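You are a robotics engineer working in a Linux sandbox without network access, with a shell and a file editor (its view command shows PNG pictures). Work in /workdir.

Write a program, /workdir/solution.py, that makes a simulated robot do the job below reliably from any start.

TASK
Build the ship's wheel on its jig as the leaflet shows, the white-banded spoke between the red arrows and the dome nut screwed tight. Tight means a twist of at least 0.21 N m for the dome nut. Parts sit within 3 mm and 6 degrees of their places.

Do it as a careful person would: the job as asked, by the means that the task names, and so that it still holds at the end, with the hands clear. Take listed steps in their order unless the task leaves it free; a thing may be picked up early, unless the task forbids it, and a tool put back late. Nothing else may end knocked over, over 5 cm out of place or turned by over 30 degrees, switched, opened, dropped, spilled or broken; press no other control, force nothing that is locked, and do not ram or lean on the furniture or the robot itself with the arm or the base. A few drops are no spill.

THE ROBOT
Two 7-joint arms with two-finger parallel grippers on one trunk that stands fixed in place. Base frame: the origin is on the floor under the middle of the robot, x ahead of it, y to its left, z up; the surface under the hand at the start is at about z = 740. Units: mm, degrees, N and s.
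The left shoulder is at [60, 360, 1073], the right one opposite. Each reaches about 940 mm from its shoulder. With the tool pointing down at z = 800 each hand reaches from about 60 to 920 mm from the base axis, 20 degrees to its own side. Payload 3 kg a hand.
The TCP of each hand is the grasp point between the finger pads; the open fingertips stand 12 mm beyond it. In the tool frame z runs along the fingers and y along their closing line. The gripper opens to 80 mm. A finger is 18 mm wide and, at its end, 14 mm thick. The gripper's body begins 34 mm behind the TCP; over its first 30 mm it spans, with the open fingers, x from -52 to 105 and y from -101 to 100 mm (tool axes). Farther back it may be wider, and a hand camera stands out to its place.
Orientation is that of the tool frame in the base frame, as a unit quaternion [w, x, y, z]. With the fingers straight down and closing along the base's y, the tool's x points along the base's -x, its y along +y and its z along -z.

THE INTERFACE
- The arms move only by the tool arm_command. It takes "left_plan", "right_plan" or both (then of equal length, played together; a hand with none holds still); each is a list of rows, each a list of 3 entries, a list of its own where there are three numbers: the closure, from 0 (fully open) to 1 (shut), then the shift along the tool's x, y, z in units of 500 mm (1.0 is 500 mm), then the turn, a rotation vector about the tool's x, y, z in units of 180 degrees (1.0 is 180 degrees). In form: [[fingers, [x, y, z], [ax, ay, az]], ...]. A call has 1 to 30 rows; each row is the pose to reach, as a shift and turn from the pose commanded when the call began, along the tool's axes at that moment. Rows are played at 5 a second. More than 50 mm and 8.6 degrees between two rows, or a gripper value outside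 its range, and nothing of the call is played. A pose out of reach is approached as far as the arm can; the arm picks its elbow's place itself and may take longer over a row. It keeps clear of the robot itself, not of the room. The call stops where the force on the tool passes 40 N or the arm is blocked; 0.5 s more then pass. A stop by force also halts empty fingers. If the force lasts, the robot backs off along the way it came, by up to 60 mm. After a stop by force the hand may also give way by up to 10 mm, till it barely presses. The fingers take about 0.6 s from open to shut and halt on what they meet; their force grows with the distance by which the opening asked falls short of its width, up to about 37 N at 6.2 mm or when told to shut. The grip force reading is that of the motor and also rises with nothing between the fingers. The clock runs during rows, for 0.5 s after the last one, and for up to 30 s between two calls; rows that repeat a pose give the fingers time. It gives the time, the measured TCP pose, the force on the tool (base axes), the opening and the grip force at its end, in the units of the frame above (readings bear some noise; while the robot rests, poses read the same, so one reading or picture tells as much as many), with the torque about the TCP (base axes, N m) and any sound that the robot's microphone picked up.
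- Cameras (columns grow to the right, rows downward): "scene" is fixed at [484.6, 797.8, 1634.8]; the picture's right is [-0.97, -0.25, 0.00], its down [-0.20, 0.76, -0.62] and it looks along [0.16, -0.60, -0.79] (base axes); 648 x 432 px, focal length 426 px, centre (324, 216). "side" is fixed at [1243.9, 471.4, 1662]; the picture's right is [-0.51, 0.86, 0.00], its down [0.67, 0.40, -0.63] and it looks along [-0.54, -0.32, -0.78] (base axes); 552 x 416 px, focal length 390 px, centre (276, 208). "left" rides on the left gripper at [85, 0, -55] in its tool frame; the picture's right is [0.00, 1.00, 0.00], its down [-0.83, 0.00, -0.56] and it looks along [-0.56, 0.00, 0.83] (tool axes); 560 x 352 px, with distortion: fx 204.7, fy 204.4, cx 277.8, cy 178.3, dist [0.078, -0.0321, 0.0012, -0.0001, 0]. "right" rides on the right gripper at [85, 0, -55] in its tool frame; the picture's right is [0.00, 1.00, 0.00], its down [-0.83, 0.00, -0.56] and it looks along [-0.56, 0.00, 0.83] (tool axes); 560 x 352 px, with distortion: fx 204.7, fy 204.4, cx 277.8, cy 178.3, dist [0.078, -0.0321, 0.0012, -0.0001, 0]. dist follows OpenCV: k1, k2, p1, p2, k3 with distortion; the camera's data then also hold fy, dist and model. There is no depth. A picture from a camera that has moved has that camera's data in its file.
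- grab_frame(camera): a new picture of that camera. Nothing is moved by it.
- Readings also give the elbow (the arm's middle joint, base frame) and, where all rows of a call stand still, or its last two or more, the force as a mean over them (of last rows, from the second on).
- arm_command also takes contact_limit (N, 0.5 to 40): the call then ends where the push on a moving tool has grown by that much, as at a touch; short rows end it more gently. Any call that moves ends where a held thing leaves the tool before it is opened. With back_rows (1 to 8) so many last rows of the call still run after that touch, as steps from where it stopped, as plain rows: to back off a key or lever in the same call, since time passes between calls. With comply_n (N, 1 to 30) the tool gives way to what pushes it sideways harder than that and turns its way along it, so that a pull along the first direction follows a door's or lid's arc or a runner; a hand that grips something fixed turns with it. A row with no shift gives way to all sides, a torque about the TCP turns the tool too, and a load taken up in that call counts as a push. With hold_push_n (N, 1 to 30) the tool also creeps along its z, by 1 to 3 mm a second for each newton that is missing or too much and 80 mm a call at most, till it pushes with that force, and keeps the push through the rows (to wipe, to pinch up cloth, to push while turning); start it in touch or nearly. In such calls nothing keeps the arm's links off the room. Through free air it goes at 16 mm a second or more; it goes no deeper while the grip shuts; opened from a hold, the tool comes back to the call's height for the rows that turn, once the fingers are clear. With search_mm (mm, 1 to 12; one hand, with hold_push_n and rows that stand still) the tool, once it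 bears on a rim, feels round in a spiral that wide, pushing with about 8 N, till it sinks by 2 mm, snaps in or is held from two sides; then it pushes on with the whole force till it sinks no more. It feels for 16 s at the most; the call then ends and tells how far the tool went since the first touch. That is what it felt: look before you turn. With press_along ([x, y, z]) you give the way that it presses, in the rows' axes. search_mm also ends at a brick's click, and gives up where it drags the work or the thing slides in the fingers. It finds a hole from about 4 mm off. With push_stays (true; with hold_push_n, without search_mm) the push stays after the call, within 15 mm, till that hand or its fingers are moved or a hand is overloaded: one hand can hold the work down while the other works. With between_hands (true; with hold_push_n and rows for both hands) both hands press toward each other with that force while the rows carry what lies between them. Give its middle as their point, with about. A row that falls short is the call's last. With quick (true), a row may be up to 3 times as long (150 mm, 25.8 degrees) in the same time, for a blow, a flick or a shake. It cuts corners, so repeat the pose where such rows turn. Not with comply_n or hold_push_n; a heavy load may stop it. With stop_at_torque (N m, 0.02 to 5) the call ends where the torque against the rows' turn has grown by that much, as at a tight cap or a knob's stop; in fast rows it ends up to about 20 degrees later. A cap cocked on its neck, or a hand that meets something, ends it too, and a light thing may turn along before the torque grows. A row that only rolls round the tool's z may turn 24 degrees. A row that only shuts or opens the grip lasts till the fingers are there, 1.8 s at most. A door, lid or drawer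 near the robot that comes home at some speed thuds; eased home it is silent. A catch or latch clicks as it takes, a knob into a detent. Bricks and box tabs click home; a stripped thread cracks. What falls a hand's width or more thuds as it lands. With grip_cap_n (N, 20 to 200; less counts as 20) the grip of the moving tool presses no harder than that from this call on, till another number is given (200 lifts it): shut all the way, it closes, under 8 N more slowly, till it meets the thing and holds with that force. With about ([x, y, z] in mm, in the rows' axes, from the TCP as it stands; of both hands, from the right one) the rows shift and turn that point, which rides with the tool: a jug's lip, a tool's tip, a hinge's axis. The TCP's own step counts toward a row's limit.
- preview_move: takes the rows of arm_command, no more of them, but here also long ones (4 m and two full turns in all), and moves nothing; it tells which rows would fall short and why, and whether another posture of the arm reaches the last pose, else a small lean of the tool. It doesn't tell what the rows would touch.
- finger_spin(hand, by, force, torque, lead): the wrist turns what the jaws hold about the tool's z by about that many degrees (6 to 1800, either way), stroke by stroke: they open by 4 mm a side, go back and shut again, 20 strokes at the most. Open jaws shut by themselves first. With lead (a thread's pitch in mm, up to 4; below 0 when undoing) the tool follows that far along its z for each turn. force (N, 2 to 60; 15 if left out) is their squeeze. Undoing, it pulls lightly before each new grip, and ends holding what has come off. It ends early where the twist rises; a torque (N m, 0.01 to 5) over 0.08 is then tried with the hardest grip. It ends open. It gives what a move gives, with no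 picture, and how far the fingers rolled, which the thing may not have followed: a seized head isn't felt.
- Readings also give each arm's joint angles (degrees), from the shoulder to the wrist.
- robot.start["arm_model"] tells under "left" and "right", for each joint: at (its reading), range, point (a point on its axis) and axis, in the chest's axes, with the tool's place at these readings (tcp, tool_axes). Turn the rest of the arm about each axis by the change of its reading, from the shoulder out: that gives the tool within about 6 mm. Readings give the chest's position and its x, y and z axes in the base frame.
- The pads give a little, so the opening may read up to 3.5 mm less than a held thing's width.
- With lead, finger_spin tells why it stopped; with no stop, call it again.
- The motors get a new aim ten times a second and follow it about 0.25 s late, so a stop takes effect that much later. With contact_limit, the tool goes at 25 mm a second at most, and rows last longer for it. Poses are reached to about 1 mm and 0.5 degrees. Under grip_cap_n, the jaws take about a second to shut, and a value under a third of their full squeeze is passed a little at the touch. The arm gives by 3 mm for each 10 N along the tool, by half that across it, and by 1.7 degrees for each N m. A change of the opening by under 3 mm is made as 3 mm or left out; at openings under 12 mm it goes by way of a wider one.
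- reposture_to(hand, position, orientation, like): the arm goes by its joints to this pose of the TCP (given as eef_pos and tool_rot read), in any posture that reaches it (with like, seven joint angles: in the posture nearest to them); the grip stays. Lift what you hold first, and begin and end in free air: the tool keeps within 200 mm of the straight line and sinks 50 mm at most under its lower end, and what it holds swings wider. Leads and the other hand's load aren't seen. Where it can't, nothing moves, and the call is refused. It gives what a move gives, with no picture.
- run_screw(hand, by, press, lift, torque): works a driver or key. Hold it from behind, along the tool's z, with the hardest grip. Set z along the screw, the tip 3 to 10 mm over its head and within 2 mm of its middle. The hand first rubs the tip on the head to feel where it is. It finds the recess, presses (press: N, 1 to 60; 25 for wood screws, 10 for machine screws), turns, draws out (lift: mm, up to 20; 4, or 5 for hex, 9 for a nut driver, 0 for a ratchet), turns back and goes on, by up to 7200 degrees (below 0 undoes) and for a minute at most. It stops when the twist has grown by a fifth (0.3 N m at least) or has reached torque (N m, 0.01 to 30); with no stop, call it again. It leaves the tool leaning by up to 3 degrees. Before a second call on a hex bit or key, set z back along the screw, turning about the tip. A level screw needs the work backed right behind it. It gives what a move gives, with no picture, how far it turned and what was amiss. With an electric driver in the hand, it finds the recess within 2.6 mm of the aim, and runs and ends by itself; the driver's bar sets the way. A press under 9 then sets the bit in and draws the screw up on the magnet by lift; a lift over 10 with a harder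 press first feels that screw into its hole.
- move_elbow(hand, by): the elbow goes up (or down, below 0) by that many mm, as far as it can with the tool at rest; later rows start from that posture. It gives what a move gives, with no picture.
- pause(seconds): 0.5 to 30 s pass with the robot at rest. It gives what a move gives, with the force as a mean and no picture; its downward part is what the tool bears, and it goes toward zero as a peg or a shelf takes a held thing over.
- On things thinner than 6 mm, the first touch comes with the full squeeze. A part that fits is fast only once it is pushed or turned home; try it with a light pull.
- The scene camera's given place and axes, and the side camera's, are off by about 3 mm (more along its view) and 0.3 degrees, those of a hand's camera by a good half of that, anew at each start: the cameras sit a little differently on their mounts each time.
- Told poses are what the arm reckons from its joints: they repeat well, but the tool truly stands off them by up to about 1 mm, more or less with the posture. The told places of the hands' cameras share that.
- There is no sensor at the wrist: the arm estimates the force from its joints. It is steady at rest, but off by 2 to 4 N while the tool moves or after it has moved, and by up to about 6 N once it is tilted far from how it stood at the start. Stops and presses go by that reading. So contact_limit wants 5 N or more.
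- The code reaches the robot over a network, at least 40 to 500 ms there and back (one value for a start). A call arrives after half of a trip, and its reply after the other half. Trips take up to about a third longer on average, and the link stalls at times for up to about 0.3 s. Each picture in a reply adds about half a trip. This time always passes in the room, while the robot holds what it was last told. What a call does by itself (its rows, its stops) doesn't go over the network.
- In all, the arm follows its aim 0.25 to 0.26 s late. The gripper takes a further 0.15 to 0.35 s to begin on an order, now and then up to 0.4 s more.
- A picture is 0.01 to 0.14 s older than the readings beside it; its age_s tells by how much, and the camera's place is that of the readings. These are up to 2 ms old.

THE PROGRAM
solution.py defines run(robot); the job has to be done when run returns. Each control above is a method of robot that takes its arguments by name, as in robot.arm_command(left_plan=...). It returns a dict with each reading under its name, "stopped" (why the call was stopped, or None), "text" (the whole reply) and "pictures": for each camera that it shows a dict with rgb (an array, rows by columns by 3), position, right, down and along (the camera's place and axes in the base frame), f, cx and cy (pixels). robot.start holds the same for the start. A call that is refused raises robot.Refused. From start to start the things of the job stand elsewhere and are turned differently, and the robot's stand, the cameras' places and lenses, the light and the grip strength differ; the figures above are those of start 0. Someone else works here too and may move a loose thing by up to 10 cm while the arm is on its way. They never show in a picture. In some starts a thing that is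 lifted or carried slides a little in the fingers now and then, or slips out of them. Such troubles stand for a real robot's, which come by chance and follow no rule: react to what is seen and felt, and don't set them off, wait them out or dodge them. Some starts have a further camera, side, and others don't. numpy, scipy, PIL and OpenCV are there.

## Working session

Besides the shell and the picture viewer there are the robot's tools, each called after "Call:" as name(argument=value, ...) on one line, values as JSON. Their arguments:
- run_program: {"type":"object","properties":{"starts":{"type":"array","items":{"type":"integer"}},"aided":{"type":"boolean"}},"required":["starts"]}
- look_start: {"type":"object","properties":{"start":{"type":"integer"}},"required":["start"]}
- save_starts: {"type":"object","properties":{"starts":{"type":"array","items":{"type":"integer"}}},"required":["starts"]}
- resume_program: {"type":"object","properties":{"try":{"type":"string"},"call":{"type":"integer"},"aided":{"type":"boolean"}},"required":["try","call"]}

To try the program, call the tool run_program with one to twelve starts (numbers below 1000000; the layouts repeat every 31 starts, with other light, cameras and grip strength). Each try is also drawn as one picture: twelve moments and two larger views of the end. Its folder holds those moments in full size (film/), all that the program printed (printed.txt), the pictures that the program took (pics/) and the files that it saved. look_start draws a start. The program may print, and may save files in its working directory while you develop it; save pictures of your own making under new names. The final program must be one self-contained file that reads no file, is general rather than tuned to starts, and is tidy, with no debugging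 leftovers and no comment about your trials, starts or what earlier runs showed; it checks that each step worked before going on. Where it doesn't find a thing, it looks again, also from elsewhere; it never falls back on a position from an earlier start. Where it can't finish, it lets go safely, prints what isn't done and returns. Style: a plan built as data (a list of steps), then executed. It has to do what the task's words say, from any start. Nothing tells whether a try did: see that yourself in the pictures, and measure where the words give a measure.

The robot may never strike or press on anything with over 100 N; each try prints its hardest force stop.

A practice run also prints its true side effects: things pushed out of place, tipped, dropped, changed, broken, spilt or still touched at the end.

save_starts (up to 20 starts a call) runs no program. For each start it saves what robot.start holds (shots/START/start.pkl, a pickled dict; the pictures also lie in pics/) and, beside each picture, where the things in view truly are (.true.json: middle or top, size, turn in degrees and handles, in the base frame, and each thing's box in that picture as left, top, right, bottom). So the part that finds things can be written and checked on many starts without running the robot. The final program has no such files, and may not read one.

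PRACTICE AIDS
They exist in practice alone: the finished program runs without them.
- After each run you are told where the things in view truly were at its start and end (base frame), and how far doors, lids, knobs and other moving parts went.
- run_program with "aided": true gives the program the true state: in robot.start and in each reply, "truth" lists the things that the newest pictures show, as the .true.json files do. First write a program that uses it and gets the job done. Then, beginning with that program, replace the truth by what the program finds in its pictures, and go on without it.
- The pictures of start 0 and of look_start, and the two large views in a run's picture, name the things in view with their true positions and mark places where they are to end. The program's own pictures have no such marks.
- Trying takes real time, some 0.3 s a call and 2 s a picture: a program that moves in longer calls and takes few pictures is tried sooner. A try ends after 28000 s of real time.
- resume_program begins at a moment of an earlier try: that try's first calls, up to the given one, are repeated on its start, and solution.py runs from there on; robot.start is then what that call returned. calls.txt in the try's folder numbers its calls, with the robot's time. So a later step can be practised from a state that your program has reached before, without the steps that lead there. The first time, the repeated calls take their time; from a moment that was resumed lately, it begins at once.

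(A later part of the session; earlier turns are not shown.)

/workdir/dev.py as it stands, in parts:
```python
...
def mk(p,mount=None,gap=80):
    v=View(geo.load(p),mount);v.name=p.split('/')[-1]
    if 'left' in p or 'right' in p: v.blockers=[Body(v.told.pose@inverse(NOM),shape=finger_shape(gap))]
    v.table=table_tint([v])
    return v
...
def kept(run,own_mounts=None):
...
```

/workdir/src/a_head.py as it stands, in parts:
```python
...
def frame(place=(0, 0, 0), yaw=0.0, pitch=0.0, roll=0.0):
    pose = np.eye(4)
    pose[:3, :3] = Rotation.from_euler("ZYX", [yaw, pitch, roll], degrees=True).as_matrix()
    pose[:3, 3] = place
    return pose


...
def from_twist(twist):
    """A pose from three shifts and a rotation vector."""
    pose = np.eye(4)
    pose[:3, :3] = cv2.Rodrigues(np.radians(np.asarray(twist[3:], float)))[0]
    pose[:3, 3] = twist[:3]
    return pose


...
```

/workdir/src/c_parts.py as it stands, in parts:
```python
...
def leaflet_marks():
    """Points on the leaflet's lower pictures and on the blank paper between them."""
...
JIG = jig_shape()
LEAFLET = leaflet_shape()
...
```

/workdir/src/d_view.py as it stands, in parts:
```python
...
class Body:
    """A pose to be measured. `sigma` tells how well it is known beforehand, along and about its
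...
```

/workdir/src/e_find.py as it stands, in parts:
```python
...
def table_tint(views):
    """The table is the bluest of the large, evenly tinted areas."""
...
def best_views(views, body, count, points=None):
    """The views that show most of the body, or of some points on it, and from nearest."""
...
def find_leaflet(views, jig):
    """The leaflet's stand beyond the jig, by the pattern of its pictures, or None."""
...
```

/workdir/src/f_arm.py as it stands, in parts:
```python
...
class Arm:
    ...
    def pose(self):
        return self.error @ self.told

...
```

View /workdir/runs/018_start0/film.png

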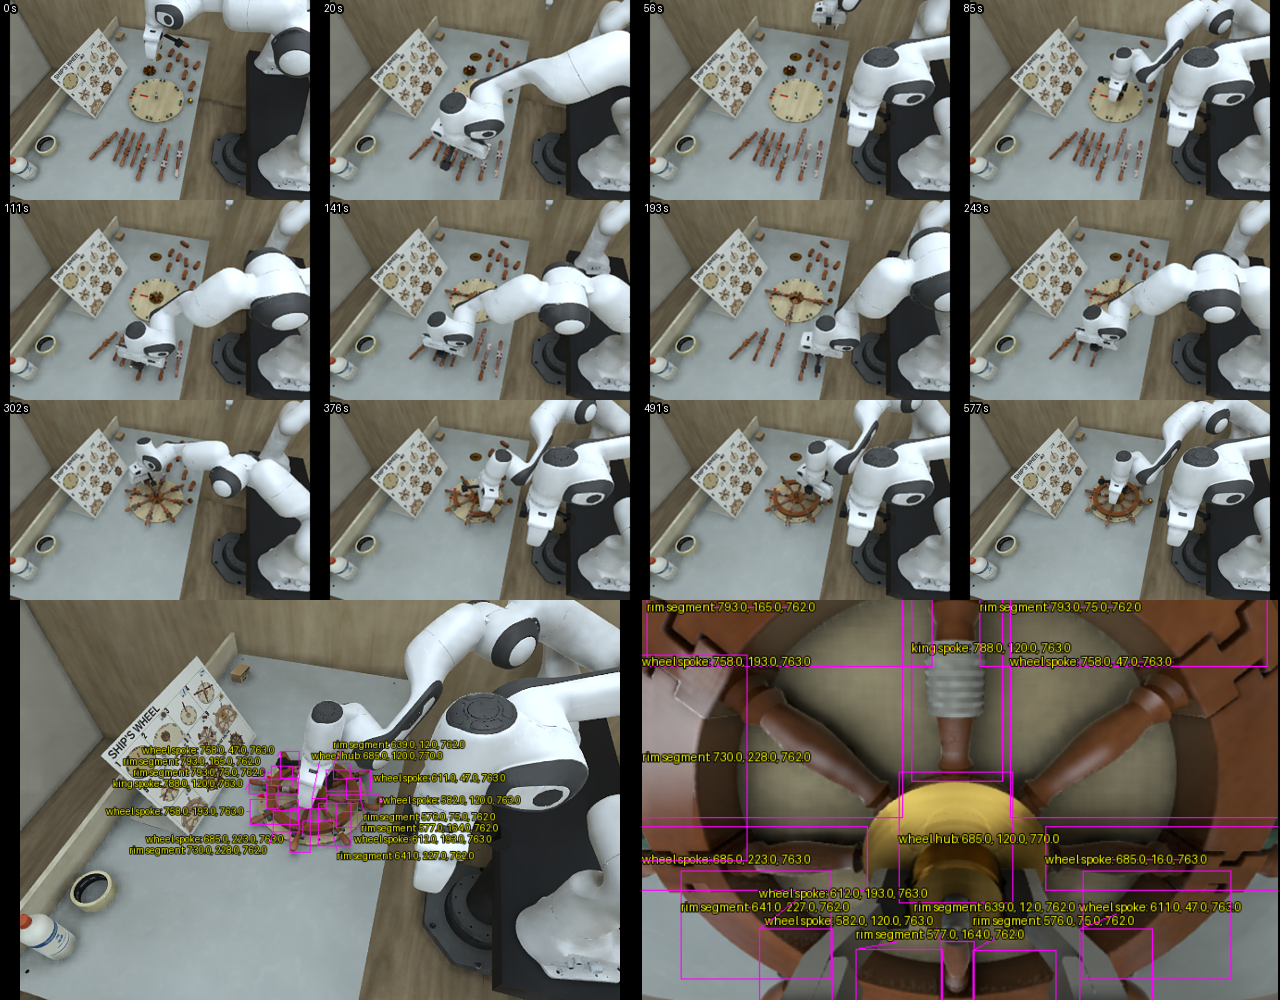

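```bash
cd /workdir && ./L 018 'STEP hub' | head -60; ./L 018 'STEP spoke at 315' | head -34
```

```text
STEP hub
 way right 7 final [789.91 -93.11] tilt 8 [  20.   61.    0.   70.    0.   42. -164.] [  38.   63.    0.   63.    0.   47. -140.]
 inspect [ 0.31 -0.24 -0.71  0.    0.    0.18] 0.88
 way right 7 final [790.25 -93.33] tilt 8 [  20.   61.    0.   70.    0.   42. -164.] [  38.   63.    0.   63.    0.   47. -140.]
 down None [ 0.14  0.14 -0.26 -0.22  0.02 -0.07] [-1.0, -0.9, 0.5] 33.8
 gap 27.0 37.3 [-3.9, -1.5, 3.3]
 path 10 848
 brought [  39.   57.   -1.   66.   -5.   51. -138.] 27.0
  sight 0.87 [-0.14  0.26  0.07  0.08  0.03  0.03]
  held [-0.21  0.06 -0.56  0.41 -0.07 -0.01] 0.87 in tool [  4.17  -0.06 -32.23 -12.45   0.63 179.53]
  lower  [-0.09 -0.42 -0.24  0.12 -0.17  0.19] [-0.5, -1.2, -2.8] [0.01, -0.03, 0.24]
  sight 0.88 [-0.41  0.28 -0.21  0.13  0.01  0.01]
  held [ 0.11 -0.02  0.01  0.02 -0.05 -0.02] 0.86 in tool [  4.07  -0.04 -32.23 -12.38   0.66 179.52]
  lower STOP [ 0.18 -0.33 17.86  0.28 -0.26  0.19] [-1.9, -1.0, -5.6] [-0.02, -0.2, 0.11]
  BLOCKED
  sight 0.89 [-0.15  0.13  0.66  0.1   0.    0.01]
  held [-0.14 -0.14  0.12 -0.07  0.13 -0.06] 0.86 in tool [  4.19   0.1  -32.09 -12.58   0.53 179.45]
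  lower  [-0.42 -0.69  0.87  0.1  -0.11  0.13] [-0.1, -1.2, -3.8] [0.23, 0.03, 0.24]
  sight 0.88 [-0.41  0.09  0.28  0.12  0.02  0.02]
  held [ 0.2   0.18 -0.04  0.02 -0.05  0.06] 0.85 in tool [  4.    -0.08 -32.17 -12.5    0.57 179.52]
  bottom [-0.02 -0.26  0.62  0.11 -0.18  0.18]
  sight 0.88 [-0.48  0.07 -0.08  0.08  0.03  0.02]
 confirm [ 0.45 -0.31  0.7   0.3  -0.33  0.21] 0.88
   refresh hub [-0.31 -0.05  0.07] 0.88
 nominal [ 0.13 -0.35  0.28]
STEP white-banded spoke at 0 degrees
 way left 9 final [641.56 504.5 ] tilt 0 [-14.  39.   0. 114.   0.  27.  76.] [18. 69.  0. 53.  0. 58. 18.]
 inspect [ 0.85 -0.15 -1.95  0.    0.   -0.04] 0.86
 way left 9 final [641.72 505.35] tilt 0 [-14.  39.   0. 114.   0.  27.  76.] [18. 69.  0. 53.  0. 58. 18.]
 down None [-0.55  0.02 -0.1  -0.16  0.    0.12] [-1.7, -1.2, 0.8] 28.4
 gap 21.6 36.2 [-1.6, -1.2, 0.9]
 path 16 811
 brought [  9.  68.  16.  54. -17.  60.  24.] 21.6
  sight 0.88 [ 0.14 -0.36  0.42  0.03  0.04 -0.04]
  held [-0.93  0.29  0.53  0.01  5.59 -0.07] 0.72 in tool [-0.93  0.29 -3.47  0.01  5.59 -0.07]
   refresh hub [ 0.22 -0.03 -0.13] 0.83
  lower  [ 0.16  0.12  0.87  0.12 -0.12  0.17] [-1.4, 1.5, 3.1] [-0.02, -0.16, 0.03]
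  sight 0.9 [ 0.04 -0.43 -0.05 -0.01  0.02 -0.05]
  held [-0.36  0.02  0.01  0.6   1.82 -0.07] 0.72 in tool [-1.29  0.32 -3.43  0.6   7.41 -0.16]
  bottom [-0.75  0.02  0.74  0.69  1.67  0.1 ]
  sight 0.89 [-0.09 -0.19 -0.1   0.07  0.02 -0.06]
 confirm [-1.61 -0.15  0.65 -0.42  0.37  0.09] 0.82
   refresh white-banded spoke [ 0.83  0.02 -0.02] 0.83
   refresh hub [-0.    0.08 -0.02] 0.83
 nominal [-1.09 -0.19  0.23]
STEP spoke at 90 degrees
 way left 3 final [731.6  466.59] tilt 0 [-9. 49.  0. 93.  0. 37. 80.] [ 11.  42.   0. 106.   0.  32. 101.]
 inspect [ 0.26 -0.09  0.17  0.    0.   -0.14] 0.9
 way left 3 final [731.7  466.84] tilt 0 [-9. 49.  0. 93.  0. 37. 80.] [ 11.  42.   0. 106.   0.  32. 101.]
 down None [ 0.73 -0.72 -0.17  0.08 -0.08 -0.1 ] [-0.8, -0.2, 0.9] 28.1
 gap 21.6 37.2 [-0.8, -0.1, 0.8]
 path 10 811
 brought [  9.  40.   2. 106.  -3.  34. 102.] 21.6
  sight 0.84 [ 0.01  0.29  0.53 -0.04 -0.01 -0.08]
  held [ 0.5   0.29 -0.43 -1.07  0.4  -0.16] 0.81 in tool [ 0.5   0.29 -4.43 -1.07  0.4  -0.16]
   refresh hub [-0.1  -0.06  0.13] 0.83
  lower  [-0.69 -0.19  0.66 -0.15  0.2   0.13] [-0.3, -0.2, 3.0] [0.11, -0.1, 0.14]
  sight 0.9 [ 0.02  0.35  0.55 -0.03  0.   -0.07]
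  held [-0.16  0.04  0.4   0.37  0.38  0.07] 0.78 in tool [ 0.35  0.34 -4.02 -0.69  0.78 -0.09]
  bottom [-1.11 -0.1   0.57  0.24  0.59  0.19]
STEP spoke at 315 degrees
 way left 19 final [774.32 420.05] tilt 0 [ -5.  55.   0.  82.   0.  43. -95.] [ 25.  68.   0.  55.   0.  57. -21.]
 inspect [-0.04  0.76 -0.65  0.    0.    0.06] 0.92
 way left 19 final [775.08 420.09] tilt 0 [ -5.  55.   0.  82.   0.  43. -95.] [ 25.  68.   0.  55.   0.  57. -21.]
 down None [-0.59  0.42 -0.47 -0.   -0.16  0.18] [-0.4, -0.4, 2.0] 28.8
 gap 21.6 37.4 [-0.6, -0.5, 1.1]
 path 15 831
 brought [ 26.  66.  -3.  56.   4.  58. -22.] 21.6
  sight 0.87 [-0.47 -0.53 -0.3  -0.03 -0.08 -0.06]
  held [-1.03  0.24  1.53 -0.09  2.14  0.2 ] 0.81 in tool [-1.03  0.24 -2.47 -0.09  2.14  0.2 ]
   refresh hub [-0.53  0.84 -0.11] 0.81
  lower STOP [ 0.91  0.41 13.2   0.1   0.24 -0.12] [-0.1, -0.2, 0.5] [0.14, 0.02, 0.25]
  BLOCKED
  sight 0.85 [-0.26 -0.51  0.   -0.02 -0.08 -0.06]
  held [ 0.04 -0.27 -0.08  0.02 -0.02 -0.17] 0.8 in tool [-1.   -0.03 -2.55 -0.07  2.12  0.03]
   refresh hub [ 0.04  0.03 -0.04] 0.77
  lower  [0.37 0.11 1.05 0.15 0.12 0.19] [-0.3, 0.3, 2.6] [0.13, -0.1, 0.15]
  sight 0.85 [-0.32 -0.6   0.02 -0.03 -0.12 -0.03]
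  held [ 0.37 -0.04 -0.15 -0.44 -0.07  0.01] 0.81 in tool [-0.63 -0.07 -2.72 -0.51  2.05  0.05]
  bottom [ 0.38 -0.04  0.33 -0.3   0.05  0.16]
  sight 0.89 [-0.81 -0.49 -0.12  0.08  0.07 -0.02]
 confirm [ 1.17 -0.18 -0.38 -0.41 -0.2   0.18] 0.85
   refresh spoke [-0.42  0.02 -0.  ] 0.85
   refresh hub [-0.09 -0.27 -0.23] 0.84
 nominal [ 0.45 -0.12  0.06]
STEP segment at 22.5 degrees
 way left 14 final [504.66 -29.43] tilt 0 [ 41.  38.   0. 116.   0.  26. -60.] [ 15.  62.   0.  66.   0.  52. -53.]
 inspect [ 0.79 -0.45 -0.76  0.    0.    0.05] 0.9
 way left 14 final [505.35 -30.02] tilt 0 [ 41.  38.   0. 116.   0.  26. -60.] [ 15.  62.   0.  66.   0.  52. -53.]
 down None [-0.29  0.51  0.51  0.13 -0.34  0.13] [-0.9, -0.6, 1.8] 32.4
 gap 25.9 36.7 [-0.8, -0.5, 1.8]
 path 14 831
 brought [ 18.  59.  -5.  67.   6.  54. -56.] 25.9
  sight 0.83 [-0.58 -1.    1.46 -0.16 -0.04 -0.08]
```

```bash
cd /workdir && grep -A0 '^spin' runs/017*/log.txt | tail -3 | cut -c1-600; python3 - <<'E'
from PIL import Image, ImageDraw
W=Image.new('RGB',(4*432,4*288))
for k,s in enumerate([1,3,4,5,8,11,12,14,15,16,18,22,24,26,27,28]):
    im=Image.open(f'shots/{s}/pics/000_scene.png').convert('RGB').resize((432,288),Image.LANCZOS)
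    ImageDraw.Draw(im).text((3,3),str(s),fill=(255,255,0));W.paste(im,(432*(k%4),288*(k//4)))
W.save('v/a.png')
E
```

```text
spin the twist at the wrist rose to the torque asked for ['t: 364.9', 'fingers rolled: 11.0', 'strokes: 2', 'stopped: the twist at the wrist rose to the torque asked for'] [585.  119.8 807.9] 43.8 [39.6, 47.0, 3.8, 88.8, -7.9, 41.9, 32.6] [0.7, 0.9, -0.9]
--
spin the twist at the wrist rose to the torque asked for ['t: 377.7', 'fingers rolled: 1.0', 'strokes: 2', 'stopped: the twist at the wrist rose to the torque asked for'] [585.1 119.8 807.8] 42.8 [39.7, 47.0, 3.6, 89.0, -7.0, 41.5, 34.7] [0.4, 0.5, 0.9]
```

View /workdir/v/a.png

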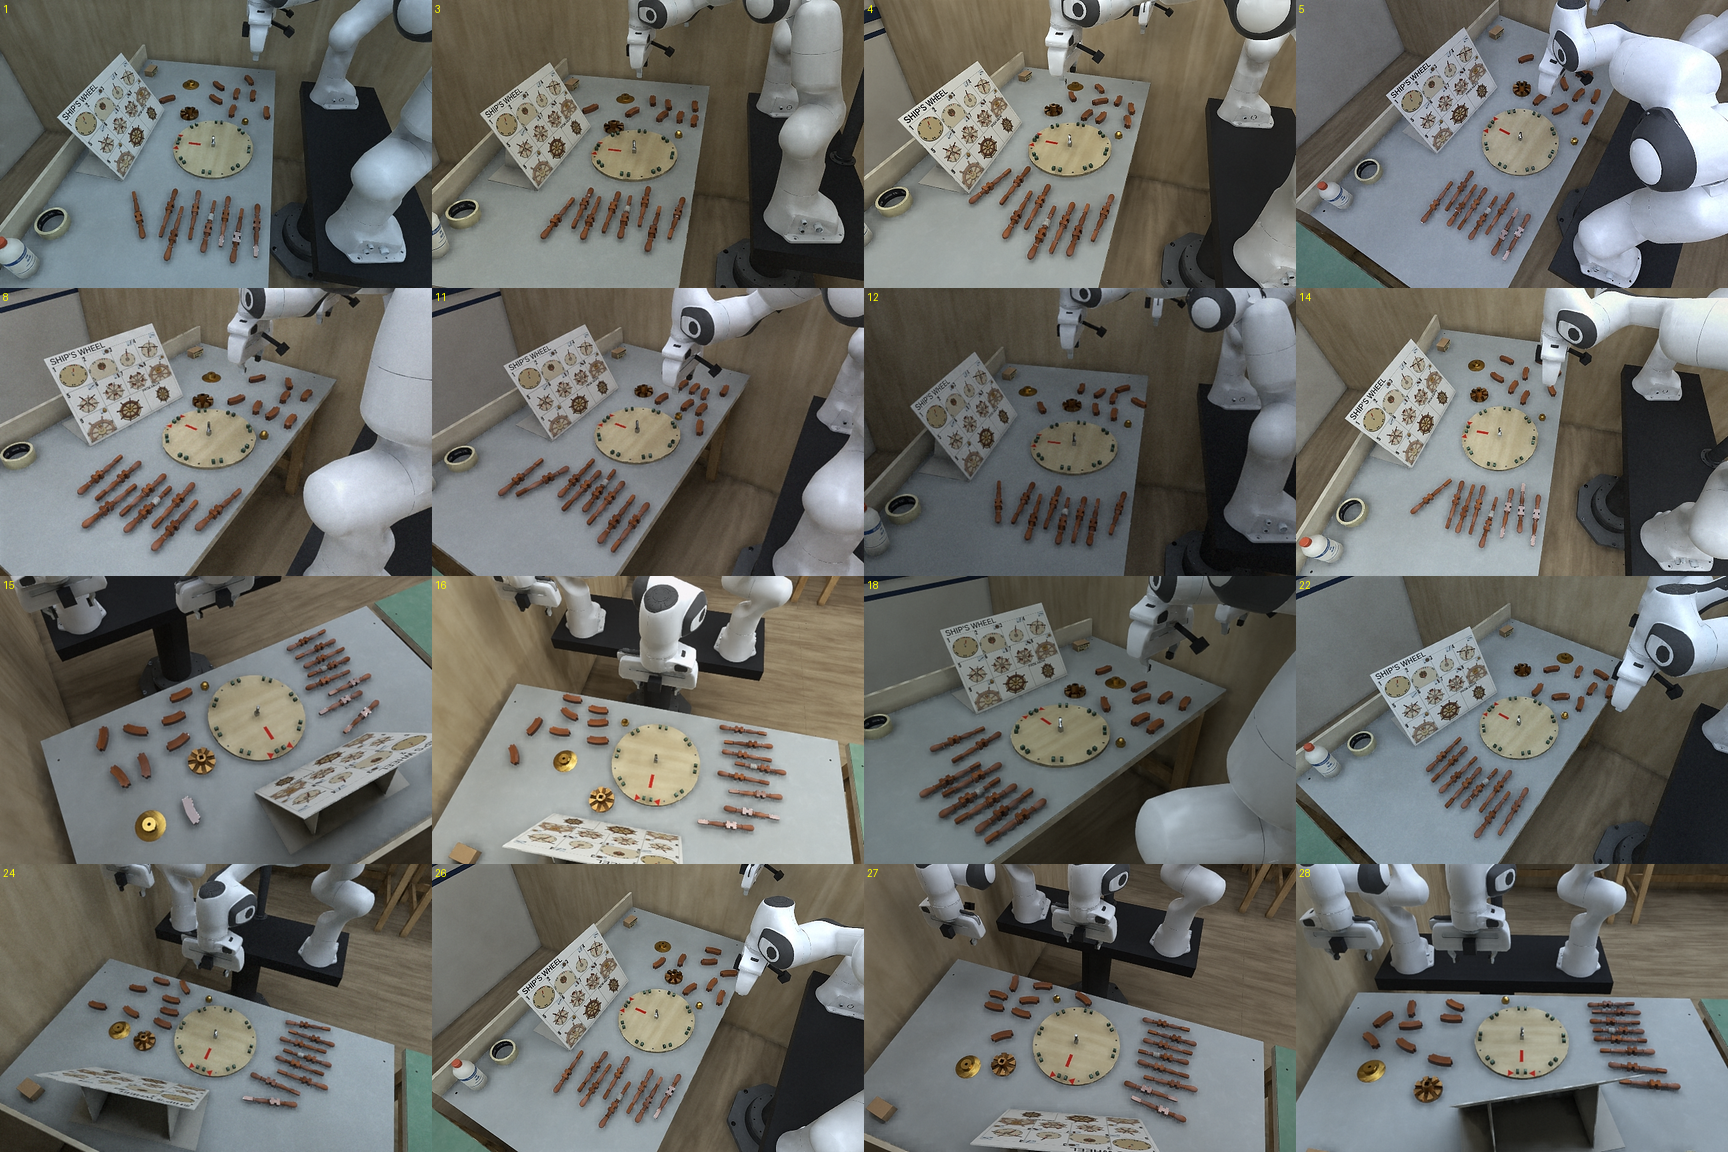

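```bash
cd /workdir && ./L 017 'STEP cap' 260 | head -50; cat > d11.py <<'E'
from dev import *
import dev
def log(*a,**k): print(*a)
dev.log=log
for run in sys.argv[1:]:
    K=kept(run)
    ms={}
    for i in range(len(K)):
        if i>30: break
        ms[K[i].k['name']]=Body(K[i].k['mount']) if i<17 or K[i].k['name'] not in ms else ms[K[i].k['name']]
    V=[kept(run,ms)[i] for i in range(16)]
    for v in V: v.table=table_tint([w for w in V if w.k['name']==v.k['name']])
    l=[x for x in open(glob.glob(f'runs/{run}*')[0]+'/log.txt') if x.startswith('calibrated')][-1]
    J=Body(from_twist([float(x) for x in l.split('[')[1].split(']')[0].split()]),shape=JIG)
    print(run,[v.name for v in best_views(V,Body(J.pose@frame((240,0,-12)),shape=LEAFLET),5,leaflet_marks()[0])])
    t=time.time();find_leaflet(V,J);print(time.time()-t)
    find_leaflet([mk(f) for f in glob.glob(glob.glob(f'runs/{run}*')[0]+'/pics/000_s*.png')] or [mk(f) for f in glob.glob(f'shots/{glob.glob(f"runs/{run}*")[0].split("start")[1]}/pics/000_s*.png')],J)
E
python3 d11.py 015 017 018
```

```text
STEP cap
 way right 2 final [ 758.94 -268.03] tilt 0 [ 7. 52.  0. 86.  0. 41. 37.] [42. 50.  0. 86.  0. 44. 43.]
 inspect [ 0.26  0.56 -0.66  0.    0.    0.  ] 0.87
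 way right 2 final [ 759.19 -267.46] tilt 0 [ 8. 53.  0. 86.  0. 41. 38.] [42. 50.  0. 86.  0. 44. 43.]
 down None [ 0.08  0.15 -0.26 -0.03 -0.11 -0.2 ] [-0.4, 1.4, -0.5] 44.0
 gap 37.2 25.9 [0.1, 0.8, 0.3]
 path 17 836
 brought [36. 46.  8. 87. -8. 48. 47.] 37.2
  sight 0.86 [-0.5  -0.11  0.16 -0.01  0.1   0.08]
  held [-0.36  0.19  0.44  0.09  0.38 -0.  ] 0.83 in tool [ -0.4   -0.01 -19.56  -0.01   0.39  30.  ]
  lower  [ 0.17  0.02  1.16 -0.13 -0.04 -0.  ] [-1.3, 0.8, 0.1] [0.21, 0.02, -0.06]
  sight 0.83 [-0.71  0.39  0.18  0.12  0.09  0.07]
  held [-0.28  0.25 -0.1   0.35  0.32 -0.  ] 0.81 in tool [ -0.77   0.06 -19.67   0.25   0.79  30.  ]
  bottom [-0.05 -0.13  0.63  0.28  0.4  -0.  ]
  sight 0.87 [-0.26  0.01 -0.09  0.    0.04  0.07]
 confirm [ 0.07 -0.07  0.05 -0.11 -0.04 -0.  ] 0.93
 nominal [ 0.07 -0.07 -0.  ]
STEP nut
 way right 1 final [389.05  84.56] tilt 0 [ 53.  34.   0. 124.   0.  22.   7.] [42. 47.  0. 87.  0. 47. 13.]
 inspect [ 0.08  0.14  0.03  0.    0.   -1.01] 0.87
 way right 1 final [389.09  84.72] tilt 0 [ 54.  34.   0. 124.   0.  22.   8.] [42. 47.  0. 87.  0. 47. 13.]
 down None [-0.07 -0.09  0.08  0.04 -0.11 -0.04] [-0.6, 0.4, 0.3] 34.8
 gap 27.5 26.2 [-1.0, -0.3, 0.4]
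 path 9 831
 brought [45. 46. -3. 87.  3. 48. 11.] 27.5
  sight 0.88 [-0.32 -0.06 -0.08 -0.01  0.05  0.07]
  held [-1.05 -0.3   0.58 -1.12  1.95  0.72] 0.86 in tool [ -1.06   0.27 -14.42  -0.59   2.19 -29.28]
  lower STOP [-1.02 -0.31  5.29 -0.13  0.33  0.21] [0.3, 1.7, -0.2] [-0.12, 0.07, -0.16]
  sight 0.88 [-0.39  0.09  0.12  0.03  0.06  0.08]
  held [-0.63 -0.32  0.28 -0.5   1.32 -0.4 ] 0.86 in tool [ -1.75   0.29 -14.11  -0.75   3.61 -29.67]
  bottom [-1.44 -0.61 -2.56 -0.64  1.68 -0.18]
spin None ['t: 200.9', 'fingers rolled: 360.0', 'strokes: 4'] [584.97 119.45 814.21] 42.8 [41.9, 46.4, 0.9, 88.6, -3.0, 42.9, 16.0] [0.5, 0.0, 1.4]
spin None ['t: 230.5', 'fingers rolled: 360.0', 'strokes: 4'] [584.9 120.1 812.7] 42.8 [39.9, 46.6, 3.3, 88.7, -6.5, 42.5, 18.6] [0.8, 0.1, 0.5]
spin None ['t: 260.2', 'fingers rolled: 360.0', 'strokes: 4'] [584.8 120.2 811.4] 42.8 [39.4, 46.9, 4.2, 88.3, -8.8, 43.0, 20.5] [-0.7, 0.8, -2.7]
spin None ['t: 290.7', 'fingers rolled: 360.0', 'strokes: 4'] [584.4 119.7 810.2] 43.8 [38.5, 47.0, 5.2, 88.4, -9.8, 43.0, 20.9] [-0.4, 1.4, 0.0]
spin None ['t: 321.2', 'fingers rolled: 360.0', 'strokes: 4'] [584.4 119.6 809.2] 42.8 [38.1, 47.0, 5.7, 88.6, -10.3, 42.7, 21.4] [0.5, 0.6, -1.2]
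spin None ['t: 352.0', 'fingers rolled: 360.0', 'strokes: 4'] [585.2 119.7 808.2] 42.8 [38.0, 47.3, 5.8, 88.3, -10.6, 42.7, 21.8] [-0.9, 0.3, 1.2]
spin the twist at the wrist rose to the torque asked for ['t: 364.9', 'fingers rolled: 11.0', 'strokes: 2', 'stopped: the twist at the wrist rose to the torque asked for'] [585.  119.8 807.9] 43.8 [39.6, 47.0, 3.8, 88.8, -7.9, 41.9, 32.6] [0.7, 0.9, -0.9]
spin the twist at the wrist rose to the torque asked for ['t: 377.7', 'fingers rolled: 1.0', 'strokes: 2', 'stopped: the twist at the wrist rose to the torque asked for'] [585.1 119.8 807.8] 42.8 [39.7, 47.0, 3.6, 89.0, -7.0, 41.5, 34.7] [0.4, 0.5, 0.9]
  sight 0.88 [-0.55  0.04  0.24 -0.04  0.07  0.07]
 confirm [ -1.09  -0.15 -10.76  -0.02   0.11 -17.4 ] 0.88
 nominal [ -1.09  -0.15 -17.4 ]
015 ['0 004_left.png', '12 036_right.png', '5 017_left.png']
leaflet [222.44 -80.58   0.     0.     0.     9.78] 1.1972058
0.3285670280456543
leaflet [216.65 -79.7    0.     0.     0.     8.56] 1.384025
017 ['0 004_left.png', '12 036_right.png', '7 022_left.png', '2 009_left.png']
leaflet [174.8   78.92   0.     0.     0.    -2.11] 1.0819186
0.3511502742767334
leaflet [173.72  83.39   0.     0.     0.     0.67] 1.255469
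018 ['0 004_left.png', '12 036_right.png', '7 022_left.png', '2 009_left.png', '8 026_right.png']
leaflet [265.22   1.28   0.     0.     0.    -2.98] 1.0710785
0.4032580852508545
leaflet [265.55  -1.84   0.     0.     0.    -3.7 ] 1.4558003
```

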